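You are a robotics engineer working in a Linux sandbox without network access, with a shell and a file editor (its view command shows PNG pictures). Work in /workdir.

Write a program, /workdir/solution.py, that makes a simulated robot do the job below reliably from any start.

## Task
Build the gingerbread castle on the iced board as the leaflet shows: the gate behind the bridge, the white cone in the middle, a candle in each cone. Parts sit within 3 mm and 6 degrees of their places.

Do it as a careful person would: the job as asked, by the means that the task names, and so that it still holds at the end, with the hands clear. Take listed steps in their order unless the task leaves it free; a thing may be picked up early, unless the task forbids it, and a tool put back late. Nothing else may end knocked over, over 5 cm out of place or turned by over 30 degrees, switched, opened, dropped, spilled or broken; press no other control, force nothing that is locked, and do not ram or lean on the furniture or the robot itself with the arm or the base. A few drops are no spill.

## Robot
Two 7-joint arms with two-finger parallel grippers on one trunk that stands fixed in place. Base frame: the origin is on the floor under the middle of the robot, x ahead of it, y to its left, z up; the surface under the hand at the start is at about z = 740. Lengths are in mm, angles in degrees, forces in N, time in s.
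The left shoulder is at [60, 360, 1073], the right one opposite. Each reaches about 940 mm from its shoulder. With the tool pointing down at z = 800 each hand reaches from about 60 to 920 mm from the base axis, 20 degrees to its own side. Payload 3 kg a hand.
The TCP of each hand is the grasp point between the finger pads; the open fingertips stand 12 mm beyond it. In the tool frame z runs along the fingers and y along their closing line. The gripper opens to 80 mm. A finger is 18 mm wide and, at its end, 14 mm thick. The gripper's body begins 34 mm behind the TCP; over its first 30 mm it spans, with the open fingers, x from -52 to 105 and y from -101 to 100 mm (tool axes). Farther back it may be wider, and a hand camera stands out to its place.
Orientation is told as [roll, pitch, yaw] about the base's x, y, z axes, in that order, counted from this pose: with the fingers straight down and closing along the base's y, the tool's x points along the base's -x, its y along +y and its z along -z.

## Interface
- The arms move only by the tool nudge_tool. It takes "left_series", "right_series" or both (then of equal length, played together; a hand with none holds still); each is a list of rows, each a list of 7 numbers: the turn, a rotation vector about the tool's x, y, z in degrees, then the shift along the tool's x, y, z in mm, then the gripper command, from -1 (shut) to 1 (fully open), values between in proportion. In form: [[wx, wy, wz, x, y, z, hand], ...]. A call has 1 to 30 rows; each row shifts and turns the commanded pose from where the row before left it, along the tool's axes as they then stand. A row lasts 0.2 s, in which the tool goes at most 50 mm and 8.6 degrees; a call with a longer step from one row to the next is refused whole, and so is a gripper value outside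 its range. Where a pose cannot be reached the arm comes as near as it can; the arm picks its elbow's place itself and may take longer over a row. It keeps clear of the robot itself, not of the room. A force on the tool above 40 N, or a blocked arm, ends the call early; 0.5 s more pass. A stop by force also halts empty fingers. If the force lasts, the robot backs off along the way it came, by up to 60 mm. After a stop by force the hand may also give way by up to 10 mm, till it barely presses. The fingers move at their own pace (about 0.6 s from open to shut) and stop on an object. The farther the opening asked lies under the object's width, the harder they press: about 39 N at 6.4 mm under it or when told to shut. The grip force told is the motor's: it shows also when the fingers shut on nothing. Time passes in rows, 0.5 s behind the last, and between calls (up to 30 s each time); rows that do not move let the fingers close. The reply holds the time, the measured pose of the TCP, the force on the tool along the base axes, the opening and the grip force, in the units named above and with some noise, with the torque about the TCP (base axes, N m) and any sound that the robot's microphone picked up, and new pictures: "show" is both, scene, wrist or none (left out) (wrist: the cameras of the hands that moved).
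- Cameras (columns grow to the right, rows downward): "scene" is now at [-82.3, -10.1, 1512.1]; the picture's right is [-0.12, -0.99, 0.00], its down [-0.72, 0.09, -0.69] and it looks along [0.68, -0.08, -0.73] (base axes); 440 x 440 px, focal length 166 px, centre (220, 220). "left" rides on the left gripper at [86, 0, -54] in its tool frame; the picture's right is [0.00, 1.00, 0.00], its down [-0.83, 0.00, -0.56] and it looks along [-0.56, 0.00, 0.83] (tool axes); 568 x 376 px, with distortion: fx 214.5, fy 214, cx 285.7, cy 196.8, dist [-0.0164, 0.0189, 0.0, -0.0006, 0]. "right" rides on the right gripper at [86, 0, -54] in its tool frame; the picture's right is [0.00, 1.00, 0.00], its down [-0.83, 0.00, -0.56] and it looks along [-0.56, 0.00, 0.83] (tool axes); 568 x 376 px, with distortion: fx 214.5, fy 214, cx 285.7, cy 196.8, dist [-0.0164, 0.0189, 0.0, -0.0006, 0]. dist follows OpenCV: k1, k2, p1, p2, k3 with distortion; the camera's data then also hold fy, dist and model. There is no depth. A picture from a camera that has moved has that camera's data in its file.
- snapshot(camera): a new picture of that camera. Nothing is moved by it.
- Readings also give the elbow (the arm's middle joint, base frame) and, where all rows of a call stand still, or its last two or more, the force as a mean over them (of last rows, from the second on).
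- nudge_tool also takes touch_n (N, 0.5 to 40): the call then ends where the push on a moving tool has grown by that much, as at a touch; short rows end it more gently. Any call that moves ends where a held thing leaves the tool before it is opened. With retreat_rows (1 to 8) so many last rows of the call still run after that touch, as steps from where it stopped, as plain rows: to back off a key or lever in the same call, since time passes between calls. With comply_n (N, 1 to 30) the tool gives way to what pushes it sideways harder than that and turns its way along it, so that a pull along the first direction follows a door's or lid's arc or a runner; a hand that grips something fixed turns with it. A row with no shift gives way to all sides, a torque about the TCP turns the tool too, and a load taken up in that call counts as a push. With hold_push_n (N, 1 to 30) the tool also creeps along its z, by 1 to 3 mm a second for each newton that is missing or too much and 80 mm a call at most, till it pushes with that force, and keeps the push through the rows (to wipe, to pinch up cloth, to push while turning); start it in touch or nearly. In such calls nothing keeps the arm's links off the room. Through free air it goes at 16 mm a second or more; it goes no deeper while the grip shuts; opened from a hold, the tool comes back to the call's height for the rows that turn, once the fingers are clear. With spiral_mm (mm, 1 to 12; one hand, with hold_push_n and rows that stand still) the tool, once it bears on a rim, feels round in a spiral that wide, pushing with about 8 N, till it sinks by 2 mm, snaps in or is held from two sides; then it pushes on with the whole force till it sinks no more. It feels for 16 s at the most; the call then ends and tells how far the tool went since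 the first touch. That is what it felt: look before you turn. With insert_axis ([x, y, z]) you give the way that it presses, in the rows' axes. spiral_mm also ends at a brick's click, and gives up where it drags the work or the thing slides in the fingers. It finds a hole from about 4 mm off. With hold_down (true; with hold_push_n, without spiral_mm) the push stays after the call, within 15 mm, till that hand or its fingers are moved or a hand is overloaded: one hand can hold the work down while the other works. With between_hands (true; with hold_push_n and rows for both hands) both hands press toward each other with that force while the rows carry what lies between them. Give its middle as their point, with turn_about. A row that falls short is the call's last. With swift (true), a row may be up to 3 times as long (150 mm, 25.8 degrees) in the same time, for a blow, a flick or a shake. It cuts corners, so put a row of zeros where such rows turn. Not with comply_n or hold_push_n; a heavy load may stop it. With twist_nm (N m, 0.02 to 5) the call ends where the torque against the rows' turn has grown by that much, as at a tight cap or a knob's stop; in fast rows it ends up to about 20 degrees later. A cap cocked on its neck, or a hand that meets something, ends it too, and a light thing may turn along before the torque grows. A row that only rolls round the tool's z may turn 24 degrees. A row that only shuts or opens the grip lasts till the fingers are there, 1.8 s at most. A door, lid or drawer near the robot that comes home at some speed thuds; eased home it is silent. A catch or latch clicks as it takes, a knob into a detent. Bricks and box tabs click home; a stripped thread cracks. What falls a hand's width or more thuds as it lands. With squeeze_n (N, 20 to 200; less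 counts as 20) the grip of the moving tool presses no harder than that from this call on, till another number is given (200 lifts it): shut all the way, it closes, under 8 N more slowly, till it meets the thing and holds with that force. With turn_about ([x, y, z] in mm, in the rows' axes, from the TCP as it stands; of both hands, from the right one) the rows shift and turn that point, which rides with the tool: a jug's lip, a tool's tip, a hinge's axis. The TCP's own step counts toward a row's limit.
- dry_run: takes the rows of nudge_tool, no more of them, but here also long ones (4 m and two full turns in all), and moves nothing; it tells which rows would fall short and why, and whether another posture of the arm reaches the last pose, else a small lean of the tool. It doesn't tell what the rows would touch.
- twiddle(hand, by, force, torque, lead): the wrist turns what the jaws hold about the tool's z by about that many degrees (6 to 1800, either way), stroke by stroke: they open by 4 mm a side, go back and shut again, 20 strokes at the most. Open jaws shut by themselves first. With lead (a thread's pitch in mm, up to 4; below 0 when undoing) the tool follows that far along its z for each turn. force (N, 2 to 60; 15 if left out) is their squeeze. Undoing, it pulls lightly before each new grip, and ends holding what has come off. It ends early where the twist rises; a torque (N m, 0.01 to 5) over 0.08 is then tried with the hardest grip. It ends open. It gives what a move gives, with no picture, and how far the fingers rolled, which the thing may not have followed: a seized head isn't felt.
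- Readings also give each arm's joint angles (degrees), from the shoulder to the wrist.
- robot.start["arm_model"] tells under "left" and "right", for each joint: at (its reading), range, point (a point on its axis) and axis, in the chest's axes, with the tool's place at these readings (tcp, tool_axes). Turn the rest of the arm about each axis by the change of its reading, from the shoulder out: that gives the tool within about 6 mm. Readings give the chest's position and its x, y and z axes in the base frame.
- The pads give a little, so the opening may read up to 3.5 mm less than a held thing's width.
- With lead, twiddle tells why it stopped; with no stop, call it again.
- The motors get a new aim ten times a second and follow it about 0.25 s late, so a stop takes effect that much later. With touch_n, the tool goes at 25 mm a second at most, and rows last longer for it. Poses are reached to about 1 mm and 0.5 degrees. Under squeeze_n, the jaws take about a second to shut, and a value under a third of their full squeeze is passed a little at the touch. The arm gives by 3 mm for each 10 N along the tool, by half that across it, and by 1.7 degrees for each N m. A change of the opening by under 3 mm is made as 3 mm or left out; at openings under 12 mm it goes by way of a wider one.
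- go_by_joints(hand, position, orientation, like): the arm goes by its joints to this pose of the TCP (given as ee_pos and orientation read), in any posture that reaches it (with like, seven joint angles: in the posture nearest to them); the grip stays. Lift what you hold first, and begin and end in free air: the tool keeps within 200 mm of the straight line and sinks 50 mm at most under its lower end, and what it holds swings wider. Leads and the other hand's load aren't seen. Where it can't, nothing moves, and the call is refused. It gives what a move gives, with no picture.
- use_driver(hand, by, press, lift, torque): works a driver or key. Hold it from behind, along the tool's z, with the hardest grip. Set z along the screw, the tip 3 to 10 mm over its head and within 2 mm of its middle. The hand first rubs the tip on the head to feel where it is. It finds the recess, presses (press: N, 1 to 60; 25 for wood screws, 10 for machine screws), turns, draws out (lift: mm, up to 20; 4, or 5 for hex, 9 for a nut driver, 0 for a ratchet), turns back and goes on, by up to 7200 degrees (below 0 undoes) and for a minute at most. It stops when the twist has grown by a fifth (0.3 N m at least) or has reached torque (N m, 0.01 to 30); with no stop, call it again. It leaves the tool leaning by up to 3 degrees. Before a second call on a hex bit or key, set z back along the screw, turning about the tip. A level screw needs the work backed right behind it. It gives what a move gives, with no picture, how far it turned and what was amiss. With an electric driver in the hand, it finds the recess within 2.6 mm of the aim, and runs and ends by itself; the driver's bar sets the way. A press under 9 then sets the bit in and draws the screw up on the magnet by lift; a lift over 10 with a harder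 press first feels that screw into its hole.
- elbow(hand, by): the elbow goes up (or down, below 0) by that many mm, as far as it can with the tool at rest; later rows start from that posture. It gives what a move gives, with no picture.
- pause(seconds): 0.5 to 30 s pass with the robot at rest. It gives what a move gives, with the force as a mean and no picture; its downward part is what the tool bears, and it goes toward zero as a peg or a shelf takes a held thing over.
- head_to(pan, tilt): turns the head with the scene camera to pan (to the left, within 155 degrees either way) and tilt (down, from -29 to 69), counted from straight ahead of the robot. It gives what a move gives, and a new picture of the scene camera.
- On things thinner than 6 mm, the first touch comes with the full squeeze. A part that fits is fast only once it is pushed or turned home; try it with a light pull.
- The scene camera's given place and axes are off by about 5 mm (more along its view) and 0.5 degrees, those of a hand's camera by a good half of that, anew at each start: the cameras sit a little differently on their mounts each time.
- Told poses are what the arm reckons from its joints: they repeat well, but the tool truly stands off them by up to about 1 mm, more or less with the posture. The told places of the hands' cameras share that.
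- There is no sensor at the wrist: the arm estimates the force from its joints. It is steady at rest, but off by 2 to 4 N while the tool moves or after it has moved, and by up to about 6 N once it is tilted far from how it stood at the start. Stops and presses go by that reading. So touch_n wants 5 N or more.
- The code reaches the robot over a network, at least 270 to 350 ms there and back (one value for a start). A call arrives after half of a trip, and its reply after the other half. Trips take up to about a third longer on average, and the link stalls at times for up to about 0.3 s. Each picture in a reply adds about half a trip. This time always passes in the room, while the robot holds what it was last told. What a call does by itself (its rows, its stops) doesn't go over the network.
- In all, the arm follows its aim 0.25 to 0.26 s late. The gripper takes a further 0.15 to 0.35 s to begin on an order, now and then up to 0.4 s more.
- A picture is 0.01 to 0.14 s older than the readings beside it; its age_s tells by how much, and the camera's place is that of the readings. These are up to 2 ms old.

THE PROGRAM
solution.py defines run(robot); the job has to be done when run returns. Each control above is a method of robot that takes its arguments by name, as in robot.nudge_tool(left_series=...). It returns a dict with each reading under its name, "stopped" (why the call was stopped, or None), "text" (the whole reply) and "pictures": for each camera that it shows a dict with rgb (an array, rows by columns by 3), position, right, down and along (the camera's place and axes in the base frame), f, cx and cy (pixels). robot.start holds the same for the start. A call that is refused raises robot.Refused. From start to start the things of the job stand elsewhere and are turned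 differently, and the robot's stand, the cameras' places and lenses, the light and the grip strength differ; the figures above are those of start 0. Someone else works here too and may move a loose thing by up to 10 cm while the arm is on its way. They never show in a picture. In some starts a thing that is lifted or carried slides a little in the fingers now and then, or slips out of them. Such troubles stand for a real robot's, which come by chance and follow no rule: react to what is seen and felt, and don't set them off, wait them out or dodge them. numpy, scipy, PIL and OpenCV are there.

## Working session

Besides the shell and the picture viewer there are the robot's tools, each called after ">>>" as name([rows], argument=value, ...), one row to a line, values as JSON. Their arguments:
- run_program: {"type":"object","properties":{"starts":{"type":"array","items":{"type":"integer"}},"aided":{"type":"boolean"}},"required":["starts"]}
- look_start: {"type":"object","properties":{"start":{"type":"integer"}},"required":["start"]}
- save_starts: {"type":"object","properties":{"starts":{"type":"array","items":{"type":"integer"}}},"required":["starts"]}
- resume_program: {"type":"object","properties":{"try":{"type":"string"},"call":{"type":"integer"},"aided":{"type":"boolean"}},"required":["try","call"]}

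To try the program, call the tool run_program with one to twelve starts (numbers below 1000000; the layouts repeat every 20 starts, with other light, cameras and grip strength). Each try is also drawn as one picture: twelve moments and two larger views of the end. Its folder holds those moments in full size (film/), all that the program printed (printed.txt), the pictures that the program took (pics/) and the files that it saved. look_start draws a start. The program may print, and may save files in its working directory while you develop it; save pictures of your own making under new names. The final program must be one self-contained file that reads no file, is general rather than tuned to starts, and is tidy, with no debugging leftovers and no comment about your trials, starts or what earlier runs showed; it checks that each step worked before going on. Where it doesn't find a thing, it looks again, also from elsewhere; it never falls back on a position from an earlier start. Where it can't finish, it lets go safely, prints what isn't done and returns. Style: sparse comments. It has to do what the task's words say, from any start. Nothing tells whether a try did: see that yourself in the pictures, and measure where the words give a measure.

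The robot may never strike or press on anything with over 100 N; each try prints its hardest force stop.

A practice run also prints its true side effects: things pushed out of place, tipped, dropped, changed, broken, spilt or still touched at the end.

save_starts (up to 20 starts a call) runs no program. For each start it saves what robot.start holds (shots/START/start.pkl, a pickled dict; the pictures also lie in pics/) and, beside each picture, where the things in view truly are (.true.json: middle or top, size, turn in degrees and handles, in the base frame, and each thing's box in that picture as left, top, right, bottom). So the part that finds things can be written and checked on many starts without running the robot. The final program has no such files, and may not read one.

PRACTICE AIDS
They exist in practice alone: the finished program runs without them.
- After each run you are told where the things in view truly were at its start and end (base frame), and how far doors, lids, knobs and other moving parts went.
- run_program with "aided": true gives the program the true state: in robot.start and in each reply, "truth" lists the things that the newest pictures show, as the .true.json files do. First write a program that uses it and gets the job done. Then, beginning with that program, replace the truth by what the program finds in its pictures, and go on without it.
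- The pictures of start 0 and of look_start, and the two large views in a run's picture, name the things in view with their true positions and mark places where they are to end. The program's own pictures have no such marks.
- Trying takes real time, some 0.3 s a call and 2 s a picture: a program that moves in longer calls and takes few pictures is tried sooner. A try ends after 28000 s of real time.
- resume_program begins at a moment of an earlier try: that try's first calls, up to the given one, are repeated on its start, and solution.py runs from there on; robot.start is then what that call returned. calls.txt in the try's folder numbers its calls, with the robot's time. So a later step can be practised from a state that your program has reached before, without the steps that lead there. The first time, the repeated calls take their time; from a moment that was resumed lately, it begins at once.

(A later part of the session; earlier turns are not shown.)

```bash
cd /workdir && wc -l src/*.py dev/*.py && cat src/70_build.py
```

```text
   103 src/10_base.py
   190 src/20_shapes.py
   126 src/30_view.py
   106 src/40_fit.py
   241 src/45_find.py
   129 src/50_arm.py
   160 src/60_plan.py
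   331 src/65_scene.py
   357 src/70_build.py
    59 dev/calib0.py
    39 dev/calib1.py
    39 dev/cam.py
    25 dev/cand.py
    39 dev/col.py
    60 dev/data.py
    42 dev/dims.py
    37 dev/drop.py
    12 dev/drops.py
    15 dev/e.py
    54 dev/e1.py
    23 dev/e2.py
    70 dev/e3.py
    22 dev/e4.py
    75 dev/e5.py
    20 dev/e6.py
     3 dev/ed.py
   521 dev/elbow_exp.py
    24 dev/err.py
   118 dev/hook.py
    19 dev/insp.py
    36 dev/lib0.py
    34 dev/mc.py
    33 dev/mcl.py
    10 dev/mcl2.py
    16 dev/meas.py
    14 dev/moved.py
    37 dev/plansim.py
     4 dev/r1.py
    38 dev/resume.py
     8 dev/show.py
  1768 dev/solution_018.py
     6 dev/t.py
    13 dev/t2.py
    10 dev/tab.py
    21 dev/tl.py
    16 dev/ts.py
    18 dev/v.py
  5141 total


# ---------------------------------------------------------------- the job

HELD = (0.5, 0.4, 0.4, 0.4, 0.6, 0.5)
SLID = (1.5, 0.4, 3, 0.4, 4, 0.5)
MEETING = (470, 0, 1010)
NUDGES = [(0, 0), (0, 0), (0, 1.2), (0, -1.2), (1.2, 0), (-1.2, 0), (1.3, 1.3), (-1.3, -1.3), (1.3, -1.3), (-1.3, 1.3)]


class Builder(Scene):
    def __init__(self, robot):
        super().__init__(robot)
        self.failures = collections.Counter()
        self.job = None

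    def burden(self, arm, thing, grasp):
        return 3 * max(0, self.failures[arm, thing.kind, grasp] - 1) + 0.5 * arm.parked

    def rests(self, thing, near):
        """Free poses on the trays where a part can be left, the nearest first."""
        part, others = PARTS[thing.kind], self.bodies(thing)
        if part.socket:
            poses, room = [pose for kind, pose in self.sockets if PARTS[kind].socket == part.socket], 3
        else:
            yaws = [0] if part.symmetry > 4 else range(0, 360 // part.symmetry, 45)
            spots = list(itertools.product(np.linspace(-114, 114, 7), np.linspace(-90, 90, 7), [TRAY - TABLE]))
            poses, room = [tray @ frame(spot, yaw) for tray in self.trays for spot in spots for yaw in yaws], 25
            others += [(SHAPES[kind], pose) for kind, pose in self.sockets]
        poses.sort(key=lambda pose: np.linalg.norm((pose - near)[:3, 3]))
        return (pose for pose in poses if gap_between(thing.shape, pose, others, room) >= room)

    def plan_direct(self, things, target):
        best = Transfer(np.inf)
        for thing in things:
            plan = plan_transfer(self.arms, thing, [target], self.obstacles(thing), self.burden, best.cost)
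            best = plan if plan.arm else best
        return best

    def plan_relay(self, things, target, onward):
        """A transfer to a free spot of a tray; with onward, one from where the part can be taken to target."""
        best = Transfer(np.inf)
        for thing in things:
            others, patience = self.obstacles(thing), 16
            if best.cost < 6 or thing.lying or not self.plan_direct([thing], thing.pose).arm:
                continue
            for rest in itertools.islice(self.rests(thing, target), 96):
                more, patience = 0.0, patience - (best.arm is not None)
                if onward:
                    more = plan_transfer(self.arms, Thing(thing.kind, rest), [target], others, self.burden, best.cost).cost
                first = plan_transfer(self.arms, thing, [rest], others, self.burden, best.cost - more) if more < best.cost else best
                if first.cost + more < best.cost:
                    best = dataclasses.replace(first, cost=first.cost + more)
                if best.cost < 6 or not patience:
                    break
        return best

    def plan_raising(self, thing, place):
        """For a part that lies: a transfer to where the other hand takes it by its top, and that hand's transfer."""
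        best, others = Transfer(np.inf), self.obstacles(thing)
        goals = [(place, [self.board @ place.pose])] * (thing.kind == place.kind)
        goals.append((None, list(itertools.islice(self.rests(thing, self.board), 60))))
        for (giver, taker), swing, lean in itertools.product((self.arms, self.arms[::-1]), (0, 35, -35), (45, 55)):
            held = frame(MEETING, 90 * taker.side + swing, lean) @ frame(-thing.shape.middle)
            first = plan_transfer([giver], thing, [held @ frame(yaw=90 * k) for k in range(4)], others, self.burden, best.cost)
            for goal, targets in goals if first.arm else ():
                hand = hand_shape(PARTS[thing.kind].after), shifted(first.put.tool, 5 * held[:3, 2])
                cost = first.cost + 30 * (goal is None)
                second = plan_transfer([taker], Thing(thing.kind, first.put.pose), targets, [hand, *others],
                                       self.burden, best.cost - cost)
                if second.arm:
                    then = dataclasses.replace(second, thing=thing, place=goal)
                    best = dataclasses.replace(first, cost=cost + second.cost, then=then)
        return best

    def plan_clearing(self, things):
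        """A transfer that takes a close neighbour away from one of the things."""
        pairs = [(other.middle - thing.middle, other) for thing in things for other in self.loose if other not in things]
        for offset, other in sorted(pairs, key=lambda pair: np.linalg.norm(pair[0])):
            if np.linalg.norm(offset) < 100 and self.failures[other] < 2:
                plan = self.plan_relay([other], shifted(other.pose, 100 * unit(offset)), False)
                if plan.arm:
                    return plan
        return Transfer(np.inf)

    def plan(self, place):
        """A transfer that the arm can follow: to the place, or to a tray where that has to come first."""
        target = self.board @ place.pose
        things = self.in_the_way(place)[:1] or [t for t in self.loose if t.kind == place.kind]
        fitting = things[0].kind == place.kind
        for _ in range(12):
            plan = self.plan_direct(things if fitting else [], target)
            plan.place = place
            if plan.cost > (100 if PARTS[place.kind].socket else 30):
                relay = self.plan_relay(things, target, fitting)
                plan = relay if relay.cost + 15 < plan.cost else plan
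            for thing in things:
                plan = self.plan_raising(thing, place) if thing.lying and not plan.arm else plan
            plan = plan if plan.arm else self.plan_clearing(things)
            if not plan.arm:
                break
            self.make_way(plan.arm)
            ends = [[shifted(s.tool, UP * 130), s.tool, shifted(s.tool, UP * 130)] for s in (plan.pick, plan.put)]
            if plan.arm.can_follow(ends[0] + ends[1]):
                return plan
            self.failures[plan.arm, plan.thing.kind, plan.grasp] += 6
        raise Trouble(f"there is no way to bring a {place.kind} to its place")

    def confirm(self, thing, view):
        near = self.refit([view], thing, (0.5, 0.5, 0.5, 0.02, 0.02, 0.7), (3, 2))
        wide = self.refit([view], thing, (3, 3, 0.6, 0.02, 0.02, 1.5), (8, 4, 2.5, 2))
        fit = wide if wide.share > near.share + 0.1 else near
        if fit.extent > 12:
            if fit.share < 0.25:
                self.lose(thing)
                raise Trouble(f"the {thing.kind} is not where it was")
            thing.pose = fit.pose

    def expect_all(self, view, but=None):
        for gone in self.review([view], but):
            raise Trouble(f"a {gone.kind} is not where it was")

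    def grip(self, arm, thing, grasp, away):
        """Goes for a thing, from that far away, and shuts the hand on it."""
        part, view = PARTS[thing.kind], arm.look()
        self.confirm(thing, view)
        self.expect_all(view, thing)
        goal, thin = thing.pose @ grasp, thing.lying and thing.kind == "candle"
        if thin and (pose := identify([view], thing.kind, thing.pose, [])[1]) is not thing.pose:
            thing.pose = pose
            raise Trouble("the candle lies the other way round")
        try:
            if not arm.reach(shifted(goal, away - 10 * unit(away)), goal):
                self.lose(thing)
                raise Trouble(f"the hand met something on its way to the {thing.kind}")
            self.confirm(thing, arm.look())
            if np.linalg.norm((thing.pose @ grasp - arm.tool)[:3, 3]) > 4:
                raise Trouble(f"the {thing.kind} is not between the fingers")
            if thin:  # only fingertips that touch the ground get round it
                arm.feel(shifted(arm.tool, -UP * 8), pace=1)
            off = untwist(inverse(arm.tool) @ thing.pose @ grasp)
            arm.set_opening(0)
            if abs(arm.opening - part.width + 1) > 3:
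                self.lose(thing)
                raise Trouble(f"the {thing.kind} was not gripped")
        except Trouble:
            arm.set_opening(part.before)
            arm.move(shifted(arm.tool, away), pace=15)
            raise
        arm.load, arm.hold = thing, twist(off * (1, 0, 1, 0, 1, 0)) @ inverse(grasp)

    def pick(self, plan):
        arm, thing, tool = plan.arm, plan.thing, plan.pick.tool
        thing.pose = plan.pick.pose
        self.rise(arm)
        arm.asked = PARTS[thing.kind].before
        away = UP * (max(thing.top + 32, *(t.top + 22 for t in self.loose)) - tool[2, 3])
        self.travel(arm, shifted(tool, away))
        self.grip(arm, thing, inverse(thing.pose) @ tool, away)
        arm.move(shifted(arm.tool, UP * 20), pace=8)

    def hand_over(self, first, second):
        giver, taker, thing = first.arm, second.arm, first.thing
        self.travel(giver, first.put.tool)
        self.follow_load(giver, giver.look())
        thing.pose = thing.pose @ inverse(first.put.pose) @ second.pick.pose
        grasp, away = inverse(second.pick.pose) @ second.pick.tool, 70 * thing.pose[:3, 2]
        taker.asked = PARTS[thing.kind].before
        taker.move(*(shifted(thing.pose @ grasp, k * away) for k in (2, 1)))
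        self.grip(taker, thing, grasp, away)
        giver.load, self.job = None, second
        giver.set_opening(PARTS[thing.kind].after)
        taker.move(shifted(taker.tool, away), pace=10)

    def follow_load(self, arm, view):
        """Finds how the load sits in the hand; it may have slid down between the fingers."""
        thing, about = arm.load, frame(arm.tool[:3, 3], arm.angles(arm.tool)[2])

        def fit_at(drop, sigma, reaches):
            return Fit([view], [(thing.shape, shifted(thing.pose, -UP * drop))], sigma, self.obstacles(thing), reaches, about)
        fit = fit_at(0, HELD, (3, 2))
        if fit.share < 0.75:
            slid = max((fit_at(drop, SLID, (6, 3, 2)) for drop in range(-6, 34, 3)), key=lambda fit: fit.share)
            if slid.share > max(0.4 + fit.share / 2, fit.share + 0.15):
                fit, thing.pose, arm.hold = slid, slid.pose, inverse(arm.tool) @ slid.pose
        if fit.share < 0.2 and presence([view], *thing.body, [])[0] < 0.6:
            raise Trouble(f"the {thing.kind} is not seen in the hand")

    def align(self, arm, target, place, height):
        """Holds the load at about that height over its target, and gives the target as last seen."""
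        on_board = inverse(self.board) @ target
        for _ in range(6):
            view = arm.look()
            self.follow_load(arm, view)
            if place:
                self.follow_board([view])
                target = self.board @ on_board
            if place and place.kind == "candle":
                cone = self.refit([view], place.on[0].thing, (1.5, 1.5, 0.3, 0.02, 0.02, 1), (3, 2, 2))
                target = shifted(target, (cone.pose - target)[:3, 3] * (1, 1, 0) * cone.plain)
            off = untwist(inverse(target) @ arm.load.pose)
            beside = np.linalg.norm(off[:2])
            if abs(off[2] - height) < 8 and beside < 2 and np.linalg.norm(off[3:]) < 1.5:
                return target
            goal = shifted(target, UP * height) @ inverse(arm.hold)
            if beside > 20:
                self.travel(arm, goal, short=True)
                continue
            way = [at_height(goal, max(goal[2, 3], arm.tool[2, 3]))] * int(beside > 4)
            way += [shifted(goal, UP * 20)] * int(off[2] > height + 30)
            if way:
                arm.move(*way, pace=25)
            if not arm.reach(goal):
                arm.move(shifted(arm.tool, UP * 20), pace=8)
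        raise Trouble(f"the {arm.load.kind} does not come to rest over its place")

    def lower(self, arm, target, entry):
        """Lowers the load into its seat, as far as the hand has room, and tells whether it got there."""
        thing, part = arm.load, PARTS[arm.load.kind]
        seated = target @ inverse(arm.hold)
        short, gap = room_for(seated, part.after, self.obstacles(thing), part.slack)
        if gap < 1:
            raise Trouble(f"the hand has no room to set the {thing.kind} in")
        goal = shifted(seated, UP * (short or -1.5))
        if arm.reach(shifted(seated, UP * (entry + 5))):
            arm.move(shifted(seated, UP * (entry + 2.5)), pace=5)
            for force in part.pushes:
                last = shifted(goal, UP * max(0, arm.tool[2, 3] - goal[2, 3] - 1))
                arm.feel(last, goal, force=force, pace=2 if entry < 20 else 4)
                if (arm.tool - seated)[2, 3] < short + part.leeway:
                    return True
        arm.move(at_height(arm.tool, max(seated[2, 3] + entry + 12, arm.tool[2, 3] + 8)), pace=8)
        return False

    def put(self, arm, target, place=None):
        thing, part = arm.load, PARTS[arm.load.kind]
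        entry = part.entry if place else part.socket
        for attempt in range(6):
            if attempt % 2 == 0:
                self.travel(arm, shifted(target, UP * (entry + 14)) @ inverse(arm.hold), short=True)
            target = self.align(arm, target, place, entry + 12)
            nudge = NUDGES[self.failures[place or thing] % len(NUDGES)]
            self.failures[place or thing] += 1
            if self.lower(arm, target @ frame((*nudge, 0)), entry):
                break
        else:
            raise Trouble(f"the {thing.kind} does not go in")
        arm.load, thing.pose, thing.place = None, target, place
        if place:
            place.thing = thing
            self.unchecked.append(place)
        arm.set_opening(part.after)
        arm.move(shifted(arm.tool, UP * 12), at_height(arm.tool, max(thing.top + 32, arm.tool[2, 3] + 20)), pace=15)
        view = arm.look()
        if place:
            self.follow_board([view])
            place.close_ups = [view] * (thing.kind == "bridge")
        self.expect_all(view)

    def deliver(self):
        if self.job.then:
            self.hand_over(self.job, self.job.then)
        self.put(self.job.arm, self.board @ self.job.seat, self.job.place)
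        self.job = None

    def aside(self, arm):
        """The stance in which the load can be left on a tray; if there is none, the one in which it was taken."""
        thing, part = arm.load, PARTS[arm.load.kind]
        best = Stance(np.inf)
        for rest in itertools.islice(self.rests(thing, thing.pose), 200):
            other = stance(arm, part, rest, inverse(arm.hold), part.after, self.obstacles(thing), part.slack, best.cost)
            best = other if other.cost < best.cost else best
        return self.job.pick if best.pose is None else best

    def let_go(self, arm):
        """Lowers the load by feel alone, over a free spot if there is one, and opens the hand."""
        thing = arm.load
        with contextlib.suppress(Trouble):
            self.travel(arm, self.aside(arm).tool, short=True)
        arm.feel(at_height(arm.tool, TABLE), pace=5, force=8)
        arm.load = None
        self.lose(thing)
        arm.set_opening(PARTS[thing.kind].after)

    def free_hands(self, setbacks):
        """Deals with a load left in a hand; the more setbacks it has had, the less is asked."""
        for arm in self.arms:
            thing, arm.load = arm.load, None
            if thing:
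                arm.set_opening(0)
                if arm.opening < 2.5:
                    self.lose(thing)
                    continue
                arm.load = thing
                if setbacks < 2:
                    self.deliver()
                elif setbacks < 4 and not self.job.then:
                    self.put(arm, self.aside(arm).pose)
                else:
                    self.let_go(arm)

    def in_the_way(self, place):
        return [t for t in self.loose if gap_between(SHAPES[place.kind], self.board @ place.pose, [t.body]) < 5]

    def next_place(self):
        def order(place):
            x, _, z = (self.board @ place.pose)[:3, 3]
            return place.step, round(z - self.board[2, 3], -1), not self.in_the_way(place), -x
        return min((p for p in self.places if not p.thing), key=order, default=None)

    def work(self):
        """Sets the parts in, and looks the castle over after each step of the leaflet."""
        while (place := self.next_place()) or self.unchecked:
            if self.unchecked and (not place or place.step > self.unchecked[-1].step):
                self.inspect()
            elif self.lacking() - self.unfound or not any(t.kind == place.kind for t in self.loose):
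                self.find_lacking()
            else:
                self.job = self.plan(place)
                last = self.job.then or self.job
                last.seat = inverse(self.board) @ last.put.pose
                self.pick(self.job)
                self.deliver()

    def build(self):
        setbacks = collections.Counter()
        while sum(setbacks.values()) < 30 and max(setbacks.values(), default=0) < 5:
            try:
                self.get_to_know()
                self.free_hands(self.job.setbacks if self.job else 0)
                return self.work()
            except Trouble as trouble:
                print(f"Setback: {trouble}.")
                setbacks[str(trouble), sum(p.thing is not None for p in self.places)] += 1
                if self.job:
                    self.job.setbacks += 1
                    self.failures[self.job.arm, self.job.thing.kind, self.job.grasp] += 1

    def finish(self):
        """Leaves the hands empty and clear, and says what is not done."""
        for setbacks in (2, 4):
            with contextlib.suppress(Trouble):
                self.free_hands(setbacks)
        for arm in self.arms if self.room else ():
            with contextlib.suppress(Trouble):
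                self.park(arm)
        missing = collections.Counter(p.kind for p in self.places if not p.thing)
        if missing:
            print("Not done, not in place:", ", ".join(f"{n} x {kind}" for kind, n in missing.items()))
        else:
            print("The castle is built" + (", but its last parts are not checked." if self.unchecked else "."))


def run(robot):
    builder = Builder(robot)
    builder.build()
    builder.finish()
```

```bash
cd /workdir && cat src/60_plan.py src/65_scene.py
```

```text
# ---------------------------------------------------------------- planning

@dataclasses.dataclass
class Handling:
    """How a kind of part is gripped and set in."""
    count: int
    width: float
    heights: tuple
    symmetry: int
    entry: float
    before: float
    after: float
    yaws: tuple = (0,)
    offsets: tuple = (0,)
    slack: float = 0
    socket: float = 0
    pushes: tuple = (6, 8)
    play: tuple = (2, 2, 2, 5, 5, 3)
    perch: int = 16
    leeway: float = 2.5
    good: float = 0.8
    sideways: tuple = ((), (), 0)

    def tools(self, heights, pitches, offsets):
        return [tool_pose((0, 0, height), yaw) @ frame((offset, 0, 0), pitch=pitch)
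                for height, pitch, yaw, offset in itertools.product(heights, pitches, self.yaws, offsets)]

    def grasps(self):
        return self.tools(self.heights, (0, 10, -10, 20, -20, 30, -30, 42, -42, 52, -52), self.offsets)

    def side_grasps(self):
        """The grasps on a lying part; they leave its top free."""
        heights, pitches, out = self.sideways
        return [tool for pitch in pitches for tool in self.tools(heights, [pitch], [-np.sign(pitch) * out])]

    def turns(self):
        return [frame(yaw=360 * k / self.symmetry) for k in range(self.symmetry)]


SIDE_PITCHES = (-75, -90, -108, 108)
PARTS = {
    "keep": Handling(1, 48, (83,), 4, 6, 70, 62, sideways=((16, 36), SIDE_PITCHES, 14)),
    "tower": Handling(4, 36, (63,), 1, 6, 58, 50, yaws=(0, 90, 180, 270), sideways=((13, 25), SIDE_PITCHES, 9)),
    "wall": Handling(3, 6, (46,), 2, 87, 28, 15, slack=34, socket=18, play=(2, 0.7, 1.5, 0.7, 1.5, 0.7)),
    "gate": Handling(1, 6, (46,), 2, 87, 28, 15, slack=34, socket=18, play=(2, 0.7, 1.5, 0.7, 1.5, 0.7)),
    "bridge": Handling(1, 30, (18, 21.2), 2, 6, 48, 37, yaws=(90,), offsets=(0, 6, -6, 10, -10), slack=4, pushes=(5, 5)),
    "pink cone": Handling(4, 32, (18, 21.2), 24, 8, 45, 44),
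    "white cone": Handling(1, 32, (18, 21.2), 24, 8, 45, 44),
    "candle": Handling(5, 6, (33,), 24, 14, 24, 20, socket=13, play=(1.5, 1.5, 0.5, 5, 5, 3), perch=0, leeway=6.5, good=0.5,
                       sideways=((3,), (-90, 108), 13.5)),
}


class Place:
    """Where a part belongs in the castle's frame, and the places that carry it."""

    def __init__(self, step, kind, at, yaw=0, on=()):
        self.step, self.kind, self.pose, self.on = step, kind, frame(at, yaw), on
        self.thing, self.close_ups, self.redone = None, [], 0


def leaflet():
    floor = -UP * POCKET_DEPTH
    keep = Place(1, "keep", floor)
    towers = [Place(2, "tower", at + floor, 90 * k) for k, at in enumerate(CORNERS)]
    panels = [Place(3, "wall" if k else "gate", (CORNERS[k] + CORNERS[k - 3]) / 2, 90 * k, (towers[k], towers[k - 3]))
              for k in range(4)]
    cones = [Place(5, "pink cone", t.pose[:3, 3] + UP * 85, on=(t,)) for t in towers]
    cones.append(Place(5, "white cone", floor + UP * 105, on=(keep,)))
    candles = [Place(6, "candle", c.pose[:3, 3] + UP * 36, on=(c,)) for c in cones]
    return [keep, *towers, *panels, Place(4, "bridge", BRIDGE_AT + floor), *cones, *candles]


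def gap_between(shape, pose, others, limit=12.0):
    """The least distance, up to limit, from a shape to others; below zero where they overlap."""
    points, gap = apply(pose, shape.probes), limit
    for other, place in others:
        near = np.linalg.norm(points - apply(place, other.middle), axis=1) < other.radius + 25
        if near.any():
            gap = min(gap, other.distance(place, points[near]).min(),
                      shape.distance(pose, apply(place, other.probes)).min())
        if gap < -30:
            break
    return gap


def hand_gap(tool, opening, others):
    """As gap_between, also to the trays; away from the fingers their rims count."""
    hand = hand_shape(round(opening))
    corners = apply(tool, hand.corners)
    floor = TRAY + 14 * (hand.corners[:, 2] < -30)
    return min((corners[:, 2] - floor).min() + 1.5, gap_between(hand, tool, others))


@dataclasses.dataclass
class Stance:
    """A part's pose, the tool's pose on it, and how far over that the hand has to let go."""
    cost: float
    pose: np.ndarray = None
    tool: np.ndarray = None
    short: float = 0.0


def room_for(tool, opening, others, slack):
    """The least rise, up to slack, that keeps the hand clear, and the gap then."""
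    rise, gap = 0.0, hand_gap(tool, opening, others)
    while gap < 2.5 and rise + 2.5 - gap <= slack:
        rise = min(slack, rise + max(2.6 - gap, 1))
        gap = hand_gap(shifted(tool, UP * rise), opening, others)
    return rise, gap


def stance(arm, part, pose, grasp, opening, others, slack=0, below=np.inf):
    """The best of a part's equal poses for one grasp."""
    best = Stance(below)
    poses = [pose @ turn for turn in part.turns]
    efforts = [arm.effort(p @ grasp) for p in poses]
    for k in np.argsort(efforts):
        if efforts[k] >= best.cost:
            break
        rise, gap = room_for(poses[k] @ grasp, opening, others, slack)
        cost = efforts[k] + 0.1 * rise + 0.7 * max(0, 8 - gap)
        if gap >= 2.5 and cost < best.cost:
            best = Stance(cost, poses[k], poses[k] @ grasp, rise)
    return best if best.pose is not None else Stance(np.inf)


@dataclasses.dataclass
class Transfer:
    cost: float
    arm: Arm = None
    thing: Thing = None
    grasp: int = 0
    pick: Stance = None
    put: Stance = None
    place: Place = None
    seat: np.ndarray = None
    then: "Transfer" = None
    setbacks: int = 0


def plan_transfer(arms, thing, targets, others, burden, below=np.inf):
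    """The best way for one arm to take a thing to one of the target poses."""
    part, best = PARTS[thing.kind], Transfer(below)
    for (k, grasp), arm in itertools.product(enumerate(part.side_grasps if thing.lying else part.grasps), arms):
        extra = burden(arm, thing, k) + abs(grasp[:2, 3]).sum() / 10 + 4 * max(0, grasp[2, 3] - part.heights[0])
        efforts = (min(arm.effort(p @ turn @ grasp) for p in poses for turn in part.turns) for poses in ([thing.pose], targets))
        if extra + (first := next(efforts)) >= best.cost or extra + first + (second := next(efforts)) >= best.cost:
            continue
        pick = stance(arm, part, thing.pose, grasp, part.before, others, 0, best.cost - extra - second)
        for target in targets if pick.pose is not None else ():
            put = stance(arm, part, target, grasp, part.after, others, part.slack, best.cost - extra - pick.cost)
            if put.pose is not None:
                best = Transfer(extra + pick.cost + put.cost, arm, thing, k, pick, put)
    return best if best.arm else Transfer(np.inf)


# ---------------------------------------------------------------- keeping track of things

SURVEY = ((0, -5, 310), (-60, 20, 290), (60, 10, 290), (-45, -5, 260), (100, 0, 260), (0, 28, 260))
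FAMILIES = (["keep"], ["tower"], ["wall", "gate"], ["white cone", "pink cone"], ["bridge"], ["candle"])
RESTING = (0.8, 0.8, 0.6, 0.4, 0.4, 1)


class Scene:
    """Knows where the board and the parts are, and moves the hands about to find that out."""

    def __init__(self, robot):
        self.robot = robot
        self.arms = [Arm(robot, name) for name in ("right", "left")]
        self.places = leaflet()
        self.board = self.room = None
        self.unfound = collections.Counter()
        self.things, self.sites, self.trays, self.sockets, self.traces, self.unchecked = [], [], [], [], [], []

    @property
    def loose(self):
        return [t for t in self.things if not t.place]

    def bodies(self, but=None):
        return [t.body for t in self.things if t is not but]

    def obstacles(self, but=None):
        return self.bodies(but) + [(BOARD, self.board)] + [(RIMS, tray) for tray in self.trays]

    @property
    def centre(self):
        return apply(self.board, BOARD_MIDDLE)

    def set_board(self, pose):
        for thing in self.things:
            if thing.place:
                thing.pose = pose @ inverse(self.board) @ thing.pose
        self.board = pose

    def forget(self, thing):
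        self.things.remove(thing)
        if thing.place:
            thing.place.thing = None

    def lose(self, thing):
        if all(arm.load is not thing for arm in self.arms):
            self.forget(thing)
            self.traces.append(thing.middle)

    def lacking(self):
        known = collections.Counter(t.kind for t in self.things)
        return collections.Counter({kind: part.count for kind, part in PARTS.items()}) - known

    def route(self, arm, start, goal):
        """Poses from start to goal that keep the hand and its load above all things and off the door."""
        points = hand_shape(80).corners
        if arm.load:
            points = np.vstack([points, apply(arm.hold, arm.load.shape.corners) + (0, 0, 12)])
        a, b = start[:2, 3], goal[:2, 3]
        top = TRAY + max([64] + [SHAPES[kind].height for kind in self.lacking()])
        for thing in self.things:
            at = thing.middle[:2]
            nearest = a + (b - a) * np.clip((at - a) @ (b - a) / ((b - a) @ (b - a) + 1e-6), 0, 1)
            if thing is not arm.load and np.linalg.norm(at - nearest) < (170 if thing.place else 270):
                top = max(top, thing.top)
        z = top + 25 - min((points @ p[2, :3]).min() for p in arm.between(start, goal, 999, 15) + [start])
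        ends = [at_height(p, max(z, p[2, 3])) for p in (start, goal)]
        path = ends
        for aside in range(20, 200, 20):
            way = [p for leg in zip(path, path[1:]) for p in arm.between(*leg, 25)]
            if min(map(self.room.gap, way)) > min(20, *map(self.room.gap, ends)) - 3:
                break
            path = [ends[0], *(shifted(p, (-aside / 3, -aside, 0)) for p in ends), ends[1]]
        return (path if start[2, 3] < z - 3 else path[1:]) + ([goal] if goal[2, 3] < z else [])

    def travel(self, arm, goal, short=False):
        """Goes to goal, or with short only to over it, once the other arm is out of the way."""
        self.make_way(arm)
        path = self.route(arm, arm.tool, goal)
        top = max(p[2, 3] for p in path)
        if path[0][2, 3] > arm.tool[2, 3] and np.allclose(path[0][:2], arm.tool[:2]):
            arm.move(path.pop(0))
        arm.straighten()
        down = len(path) > 1 and goal[2, 3] < top - 25
        arm.move(*(path[:-1] if down else path))
        arm.straighten()
        if down and not short:
            arm.move(goal)

    def park(self, arm):
        if not arm.parked:
            arm.move(*self.route(arm, arm.tool, arm.home))

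    def make_way(self, arm):
        for other in self.arms:
            if other is not arm:
                self.park(other)

    def look_at(self, arm, target, turn, pitch, distance):
        """A view of target from about that side, steepness and distance, as the reach allows."""
        for share, k in itertools.product((1, 0.5, 0), sorted(range(7, -10, -1), key=abs)):
            yaw = arm.bearing(target) + share * turn * arm.side * (1 - 0.1 * max(k, 0))
            pose = camera_pose(target, distance + 8 * k, yaw, pitch - 6 * k)
            pose = at_height(pose, max(p[2, 3] for p in self.route(arm, pose, pose)))
            pose = shifted(pose, (0, min(0, self.room.gap(pose) - 30), 0))
            if arm.effort(pose) < np.inf:
                if arm.load is None:
                    self.make_way(arm)
                    self.rise(arm)
                    arm.asked = 80
                self.travel(arm, pose)
                return arm.look()
        raise Trouble("a place to look at is out of reach")

    def rise(self, arm):
        clear = self.route(arm, arm.tool, arm.tool)[0]
        if clear[2, 3] > arm.tool[2, 3] + 10:
            arm.move(clear)

    def nearest_arm(self, point):
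        return min(self.arms, key=lambda arm: np.linalg.norm(point[:2] - arm.shoulder[:2]))

    def find_board(self):
        pictures = self.robot.start["pictures"]
        views = [View(pictures["scene"], told_pose(pictures["scene"]))]
        views += [View(pictures[arm.name], arm.tool @ arm.mount, NEUTRAL, arm.tool, arm.opening) for arm in self.arms]
        turns = [(0, 50), (-25, 45), (25, 45), (0, 65), (0, 35)]
        while True:
            self.board, score = spot_board(views[0], (600, 0), 440)
            if score < 0.4:
                self.board, score = max((spot_board(v, (600, 0), 440) for v in views), key=lambda found: found[1])
            if score >= 0.4:
                break
            if not turns:
                raise Trouble("the board was not found")
            pan, down = turns.pop(0)
            picture = self.robot.head_to(pan=pan, tilt=down)["pictures"]["scene"]
            views[0] = View(picture, told_pose(picture))
        self.room = Room(views, self.centre)
        for arm in self.arms:
            arm.room = self.room

    def calibrate(self, arm):
        """Finds how the camera sits on the hand, and its colour cast, from the board and the finger pads."""
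        for turns in ((60, 0, -60), (-45, 10, 45), (30, -10, -70)):
            views = [self.look_at(arm, self.centre, turn, -5 if abs(turn) > 20 else -15, 240) for turn in turns]
            icing = np.vstack([v.rgb[v.maps["icing"] > 0.8] for v in views])
            if len(icing) < 5000:
                continue
            balance = np.median(chroma(icing), axis=1) - GREEN, np.median(icing.mean(1))
            for view in views:
                view.set_balance(balance)
            guess, _ = spot_board(views[1], self.centre, 160)
            fit = Fit(views, [(BOARD, guess)], (20, 20, 0.3, 0.05, 0.05, 5), self.bodies(),
                      (10, 10, 6, 4, 2.5, 2, 2), lens_sigma=(4, 4, 6, 0.7, 0.7, 0.7))
            self.set_board(upright(fit.pose, ICING))
            if fit.share > 0.55:
                arm.mount, arm.balance = arm.mount @ fit.lens, balance
                return
        raise Trouble(f"the {arm.name} camera could not be set by the board")

    def refit(self, views, thing, sigma=(20, 20, 0.02, 0.02, 0.02, 20), reaches=(4, 2.5, 2), but=None):
        if PARTS[thing.kind].symmetry > 4 and not thing.lying:
            sigma = (*sigma[:5], 0.01)
        return Fit(views, [thing.body], sigma, self.obstacles(but or thing), reaches, thing.level)

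    def settle(self, views, thing):
        """Fits a roughly known loose thing to the views, at rest on the table, a tray or the icing."""
        guesses, sigma = [thing], (20, 20, 1.5, 0.02, 0.02, 20)
        if thing.lying:
            guesses, sigma = [thing, Thing(thing.kind, end_for_end(thing.kind, thing.pose))], (20, 20, 5, 3, 8, 20)
        fit = max((self.refit(views, guess, sigma, reaches, thing) for guess in guesses
                   for reaches in ((4, 2.5, 2), (12, 8, 4, 2.5, 2))), key=lambda fit: fit.share)
        thing.pose = fit.pose
        if thing.lying:
            return fit
        floor = min((TABLE, TRAY, ICING), key=lambda z: abs(z - thing.foot) - 2 * (z == TRAY))
        thing.pose = shifted(thing.pose, UP * (floor - thing.foot))
        fit = self.refit(views, thing)
        thing.pose = fit.pose
        return fit

    def search_places(self, views):
        """Adds the lacking things that have fallen into their places, all the way or not."""
        for place in self.places:
            if self.lacking()[place.kind] and not place.thing and all(p.thing for p in place.on):
                seat, part = self.board @ place.pose, PARTS[place.kind]
                fits = [self.refit(views, Thing(place.kind, shifted(seat, UP * z)), part.play, (5, 3, 2))
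                        for z in range(0, max(part.perch, part.entry - 20) + 1, 4)]
                fit = max(fits, key=lambda fit: fit.share)
                thing = Thing(place.kind, fit.pose)
                if fit.plain and gap_between(*thing.body, [t.body for t in self.loose]) > -2:
                    self.things.append(thing)
                    if np.linalg.norm((fit.pose - seat)[:3, 3]) < 4:
                        thing.pose, thing.place, place.thing = seat, place, thing
                        self.unchecked.append(place)

    def search_kinds(self, space, kinds, lying):
        """Adds the lacking things of one shape that show in the space, standing or lying."""
        shape, symmetry, trials, found = SHAPES[kinds[0]], PARTS[kinds[0]].symmetry, [], []
        rests = [frame(yaw=yaw) for yaw in ([0] if symmetry > 4 else range(0, 180 if symmetry == 2 else 90, 6))]
        if lying:
            rests = [frame(UP * (PARTS[kinds[0]].width / 2 + z), yaw, 90) for yaw in range(0, 180, 6) for z in (0, 12)]
        for pose in space.candidates(shape.solids[0], rests, self.bodies()):
            if gap_between(shape, pose, self.bodies()) > -6:
                thing = Thing(identify(space.views, kinds[0], pose, self.bodies())[0], pose)
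                trials.append((thing, self.settle(space.views, thing)))
        for thing, fit in sorted(trials, key=lambda trial: -trial[1].share):
            plain = fit.plain and (fit.share > 0.5 or not lying)
            if self.lacking().keys() & kinds and plain and gap_between(*thing.body, self.bodies()) > -2:
                self.things.append(thing)
                found.append(thing)
        return found

    def search(self, views, centre):
        """Adds the lacking things that show in the views; gives them, and those of them that are unclear."""
        space, found, unsure = Search(views, centre, self.board), [], []
        for lying, kinds in itertools.product((False, True), FAMILIES):
            if not lying or PARTS[kinds[0]].side_grasps and len(self.sites) == 2:
                while self.lacking().keys() & kinds and (more := self.search_kinds(space, kinds, lying)):
                    found += more
        for thing in found:
            thing.pose = self.refit(views, thing).pose
            thing.kind, thing.pose, sure = identify(views, thing.kind, thing.pose, self.bodies(thing))
            if not sure:
                unsure.append(thing)
        counts = collections.Counter(t.kind for t in self.things)
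        return found, unsure + [t for t in found if counts[t.kind] > PARTS[t.kind].count]

    def review(self, views, but=None):
        """Forgets the things that should show plainly in the views and do not."""
        gone = []
        for thing in self.things:
            near = [v for v in views if np.linalg.norm(thing.middle - v.eye) < 380 and v.sees(thing.middle[None], (), 20)]
            colour, area = presence(near, *thing.body, self.obstacles(thing))
            if thing is not but and area > 40 and colour < 0.25:
                fit = self.refit(near, thing, RESTING, (3, 2))
                if fit.extent > 25 and fit.share < 0.15:
                    gone.append(thing)
        for thing in gone:
            self.lose(thing)
        return gone

    def survey(self, centre):
        """Looks round centre from three sides, and from more while things there are unclear."""
        arm, views, found = self.nearest_arm(centre), [], []
        for side in SURVEY:
            views.append(self.look_at(arm, np.r_[centre[:2], ICING], *side))
            if len(views) >= 3:
                for thing in found:
                    self.forget(thing)
                self.review(views)
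                self.search_places(views)
                found, unsure = self.search(views, centre)
                if not unsure:
                    break
        tray, score = spot_tray(views, centre, self.bodies())
        if score > 0.25 + 0.2 * (len(self.trays) > 1):
            self.trays = [other for other in self.trays if np.linalg.norm((other - tray)[:3, 3]) > 250] + [tray]
        return found

    def get_to_know(self):
        if not self.sites:
            self.find_board()
        for arm in self.arms[len(self.sites):]:
            self.calibrate(arm)
            site = self.centre + (0, 315 * arm.side, 0)
            self.sockets += [(t.kind, t.pose) for t in self.survey(site) if PARTS[t.kind].socket]
            self.sites.append(site)

    def find_lacking(self):
        """Looks where things were last seen, then all over the table."""
        for centre in [*self.traces[::-1][:2], self.centre, *self.sites]:
            if self.lacking():
                self.survey(centre)
        self.traces, self.unfound = [], self.lacking()
        if self.unfound:
            raise Trouble("not found: " + ", ".join(self.unfound))

    def follow_board(self, views):
        def fit_at(pose, sigma, reaches):
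            castle = [(t.shape, pose @ inverse(self.board) @ t.pose) for t in self.things if t.place]
            return Fit(views, [(BOARD, pose), *castle], sigma, [t.body for t in self.loose], reaches)
        fit = fit_at(upright(self.board, ICING), (0.7, 0.7, 0.5, 0.08, 0.08, 0.15), (3, 2, 2))
        if fit.share < 0.4:
            guesses = [self.board] + [spot_board(v, self.centre, 180)[0] for v in views]
            fits = [fit_at(upright(g, ICING), (8, 8, 0.5, 0.08, 0.08, 4), (12, 10, 6, 4, 2.5, 2)) for g in guesses]
            best = max(fits, key=lambda fit: fit.share)
            if best.share > 0.45:
                fit = best
            elif fit.share < max(0.22, best.share - 0.05):
                raise Trouble("the board is not where it was")
        self.set_board(fit.pose)

    def verify(self, thing, views, marks):
        """Tells if a placed part sits straight and, with marks, is the right one and way round; else notes how it is."""
        part, seated = PARTS[thing.kind], self.refit(views, thing, RESTING, (3, 2))
        guesses = [(shifted(thing.pose, UP * z), part.play) for z in range(0, part.perch + 1, 4)]
        if thing.kind == "bridge":
            guesses += [(thing.pose @ frame((0, 1.5 * s, 3), roll=8 * s), (0.7, 0.7, 0.5, 1, 1, 1)) for s in (1, -1)]
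        free = max((self.refit(views, Thing(thing.kind, pose), sigma, (5, 3, 2), thing) for pose, sigma in guesses),
                   key=lambda fit: fit.support)
        off = np.linalg.norm(apply(free.pose, thing.shape.middle) - thing.middle)
        turn = np.linalg.norm(untwist(inverse(thing.pose) @ free.pose)[3:])
        askew = max(off / 3, turn / 6) > (part.good if thing.place.redone < 2 else 1)
        kind, pose, sure = identify(views, thing.kind, thing.pose, self.obstacles(thing))
        sure &= kind not in ("wall", "gate")  # in the castle their faces show only at a graze
        if askew and free.support > 1.2 * seated.support + 6 and free.share > max(0.35, seated.share + 0.05):
            thing.pose = free.pose
        elif marks and sure and (kind != thing.kind or not np.allclose(pose, thing.pose)):
            thing.kind, thing.pose = kind, pose
        else:
            return True
        thing.place.redone += 1
        thing.place.thing = thing.place = None
        return False

    def inspect(self):
        """Looks at the castle from three sides for parts that are gone or sit wrong; new ones are checked closer."""
        arm = self.nearest_arm(self.centre)
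        views = [self.look_at(arm, self.board[:3, 3] + UP * 50, *side) for side in ((0, 0, 270), (-65, 10, 270), (65, 10, 270))]
        self.follow_board(views)
        self.review(views)
        new, self.unchecked, wrong = self.unchecked, [], []
        for place in self.places[::-1]:
            if place.thing and not any(other.thing and place in other.on for other in self.places):
                if not self.verify(place.thing, views + place.close_ups * (place in new), place in new):
                    wrong.append(place.kind)
        if wrong:
            raise Trouble("not sitting right: " + ", ".join(wrong))
```

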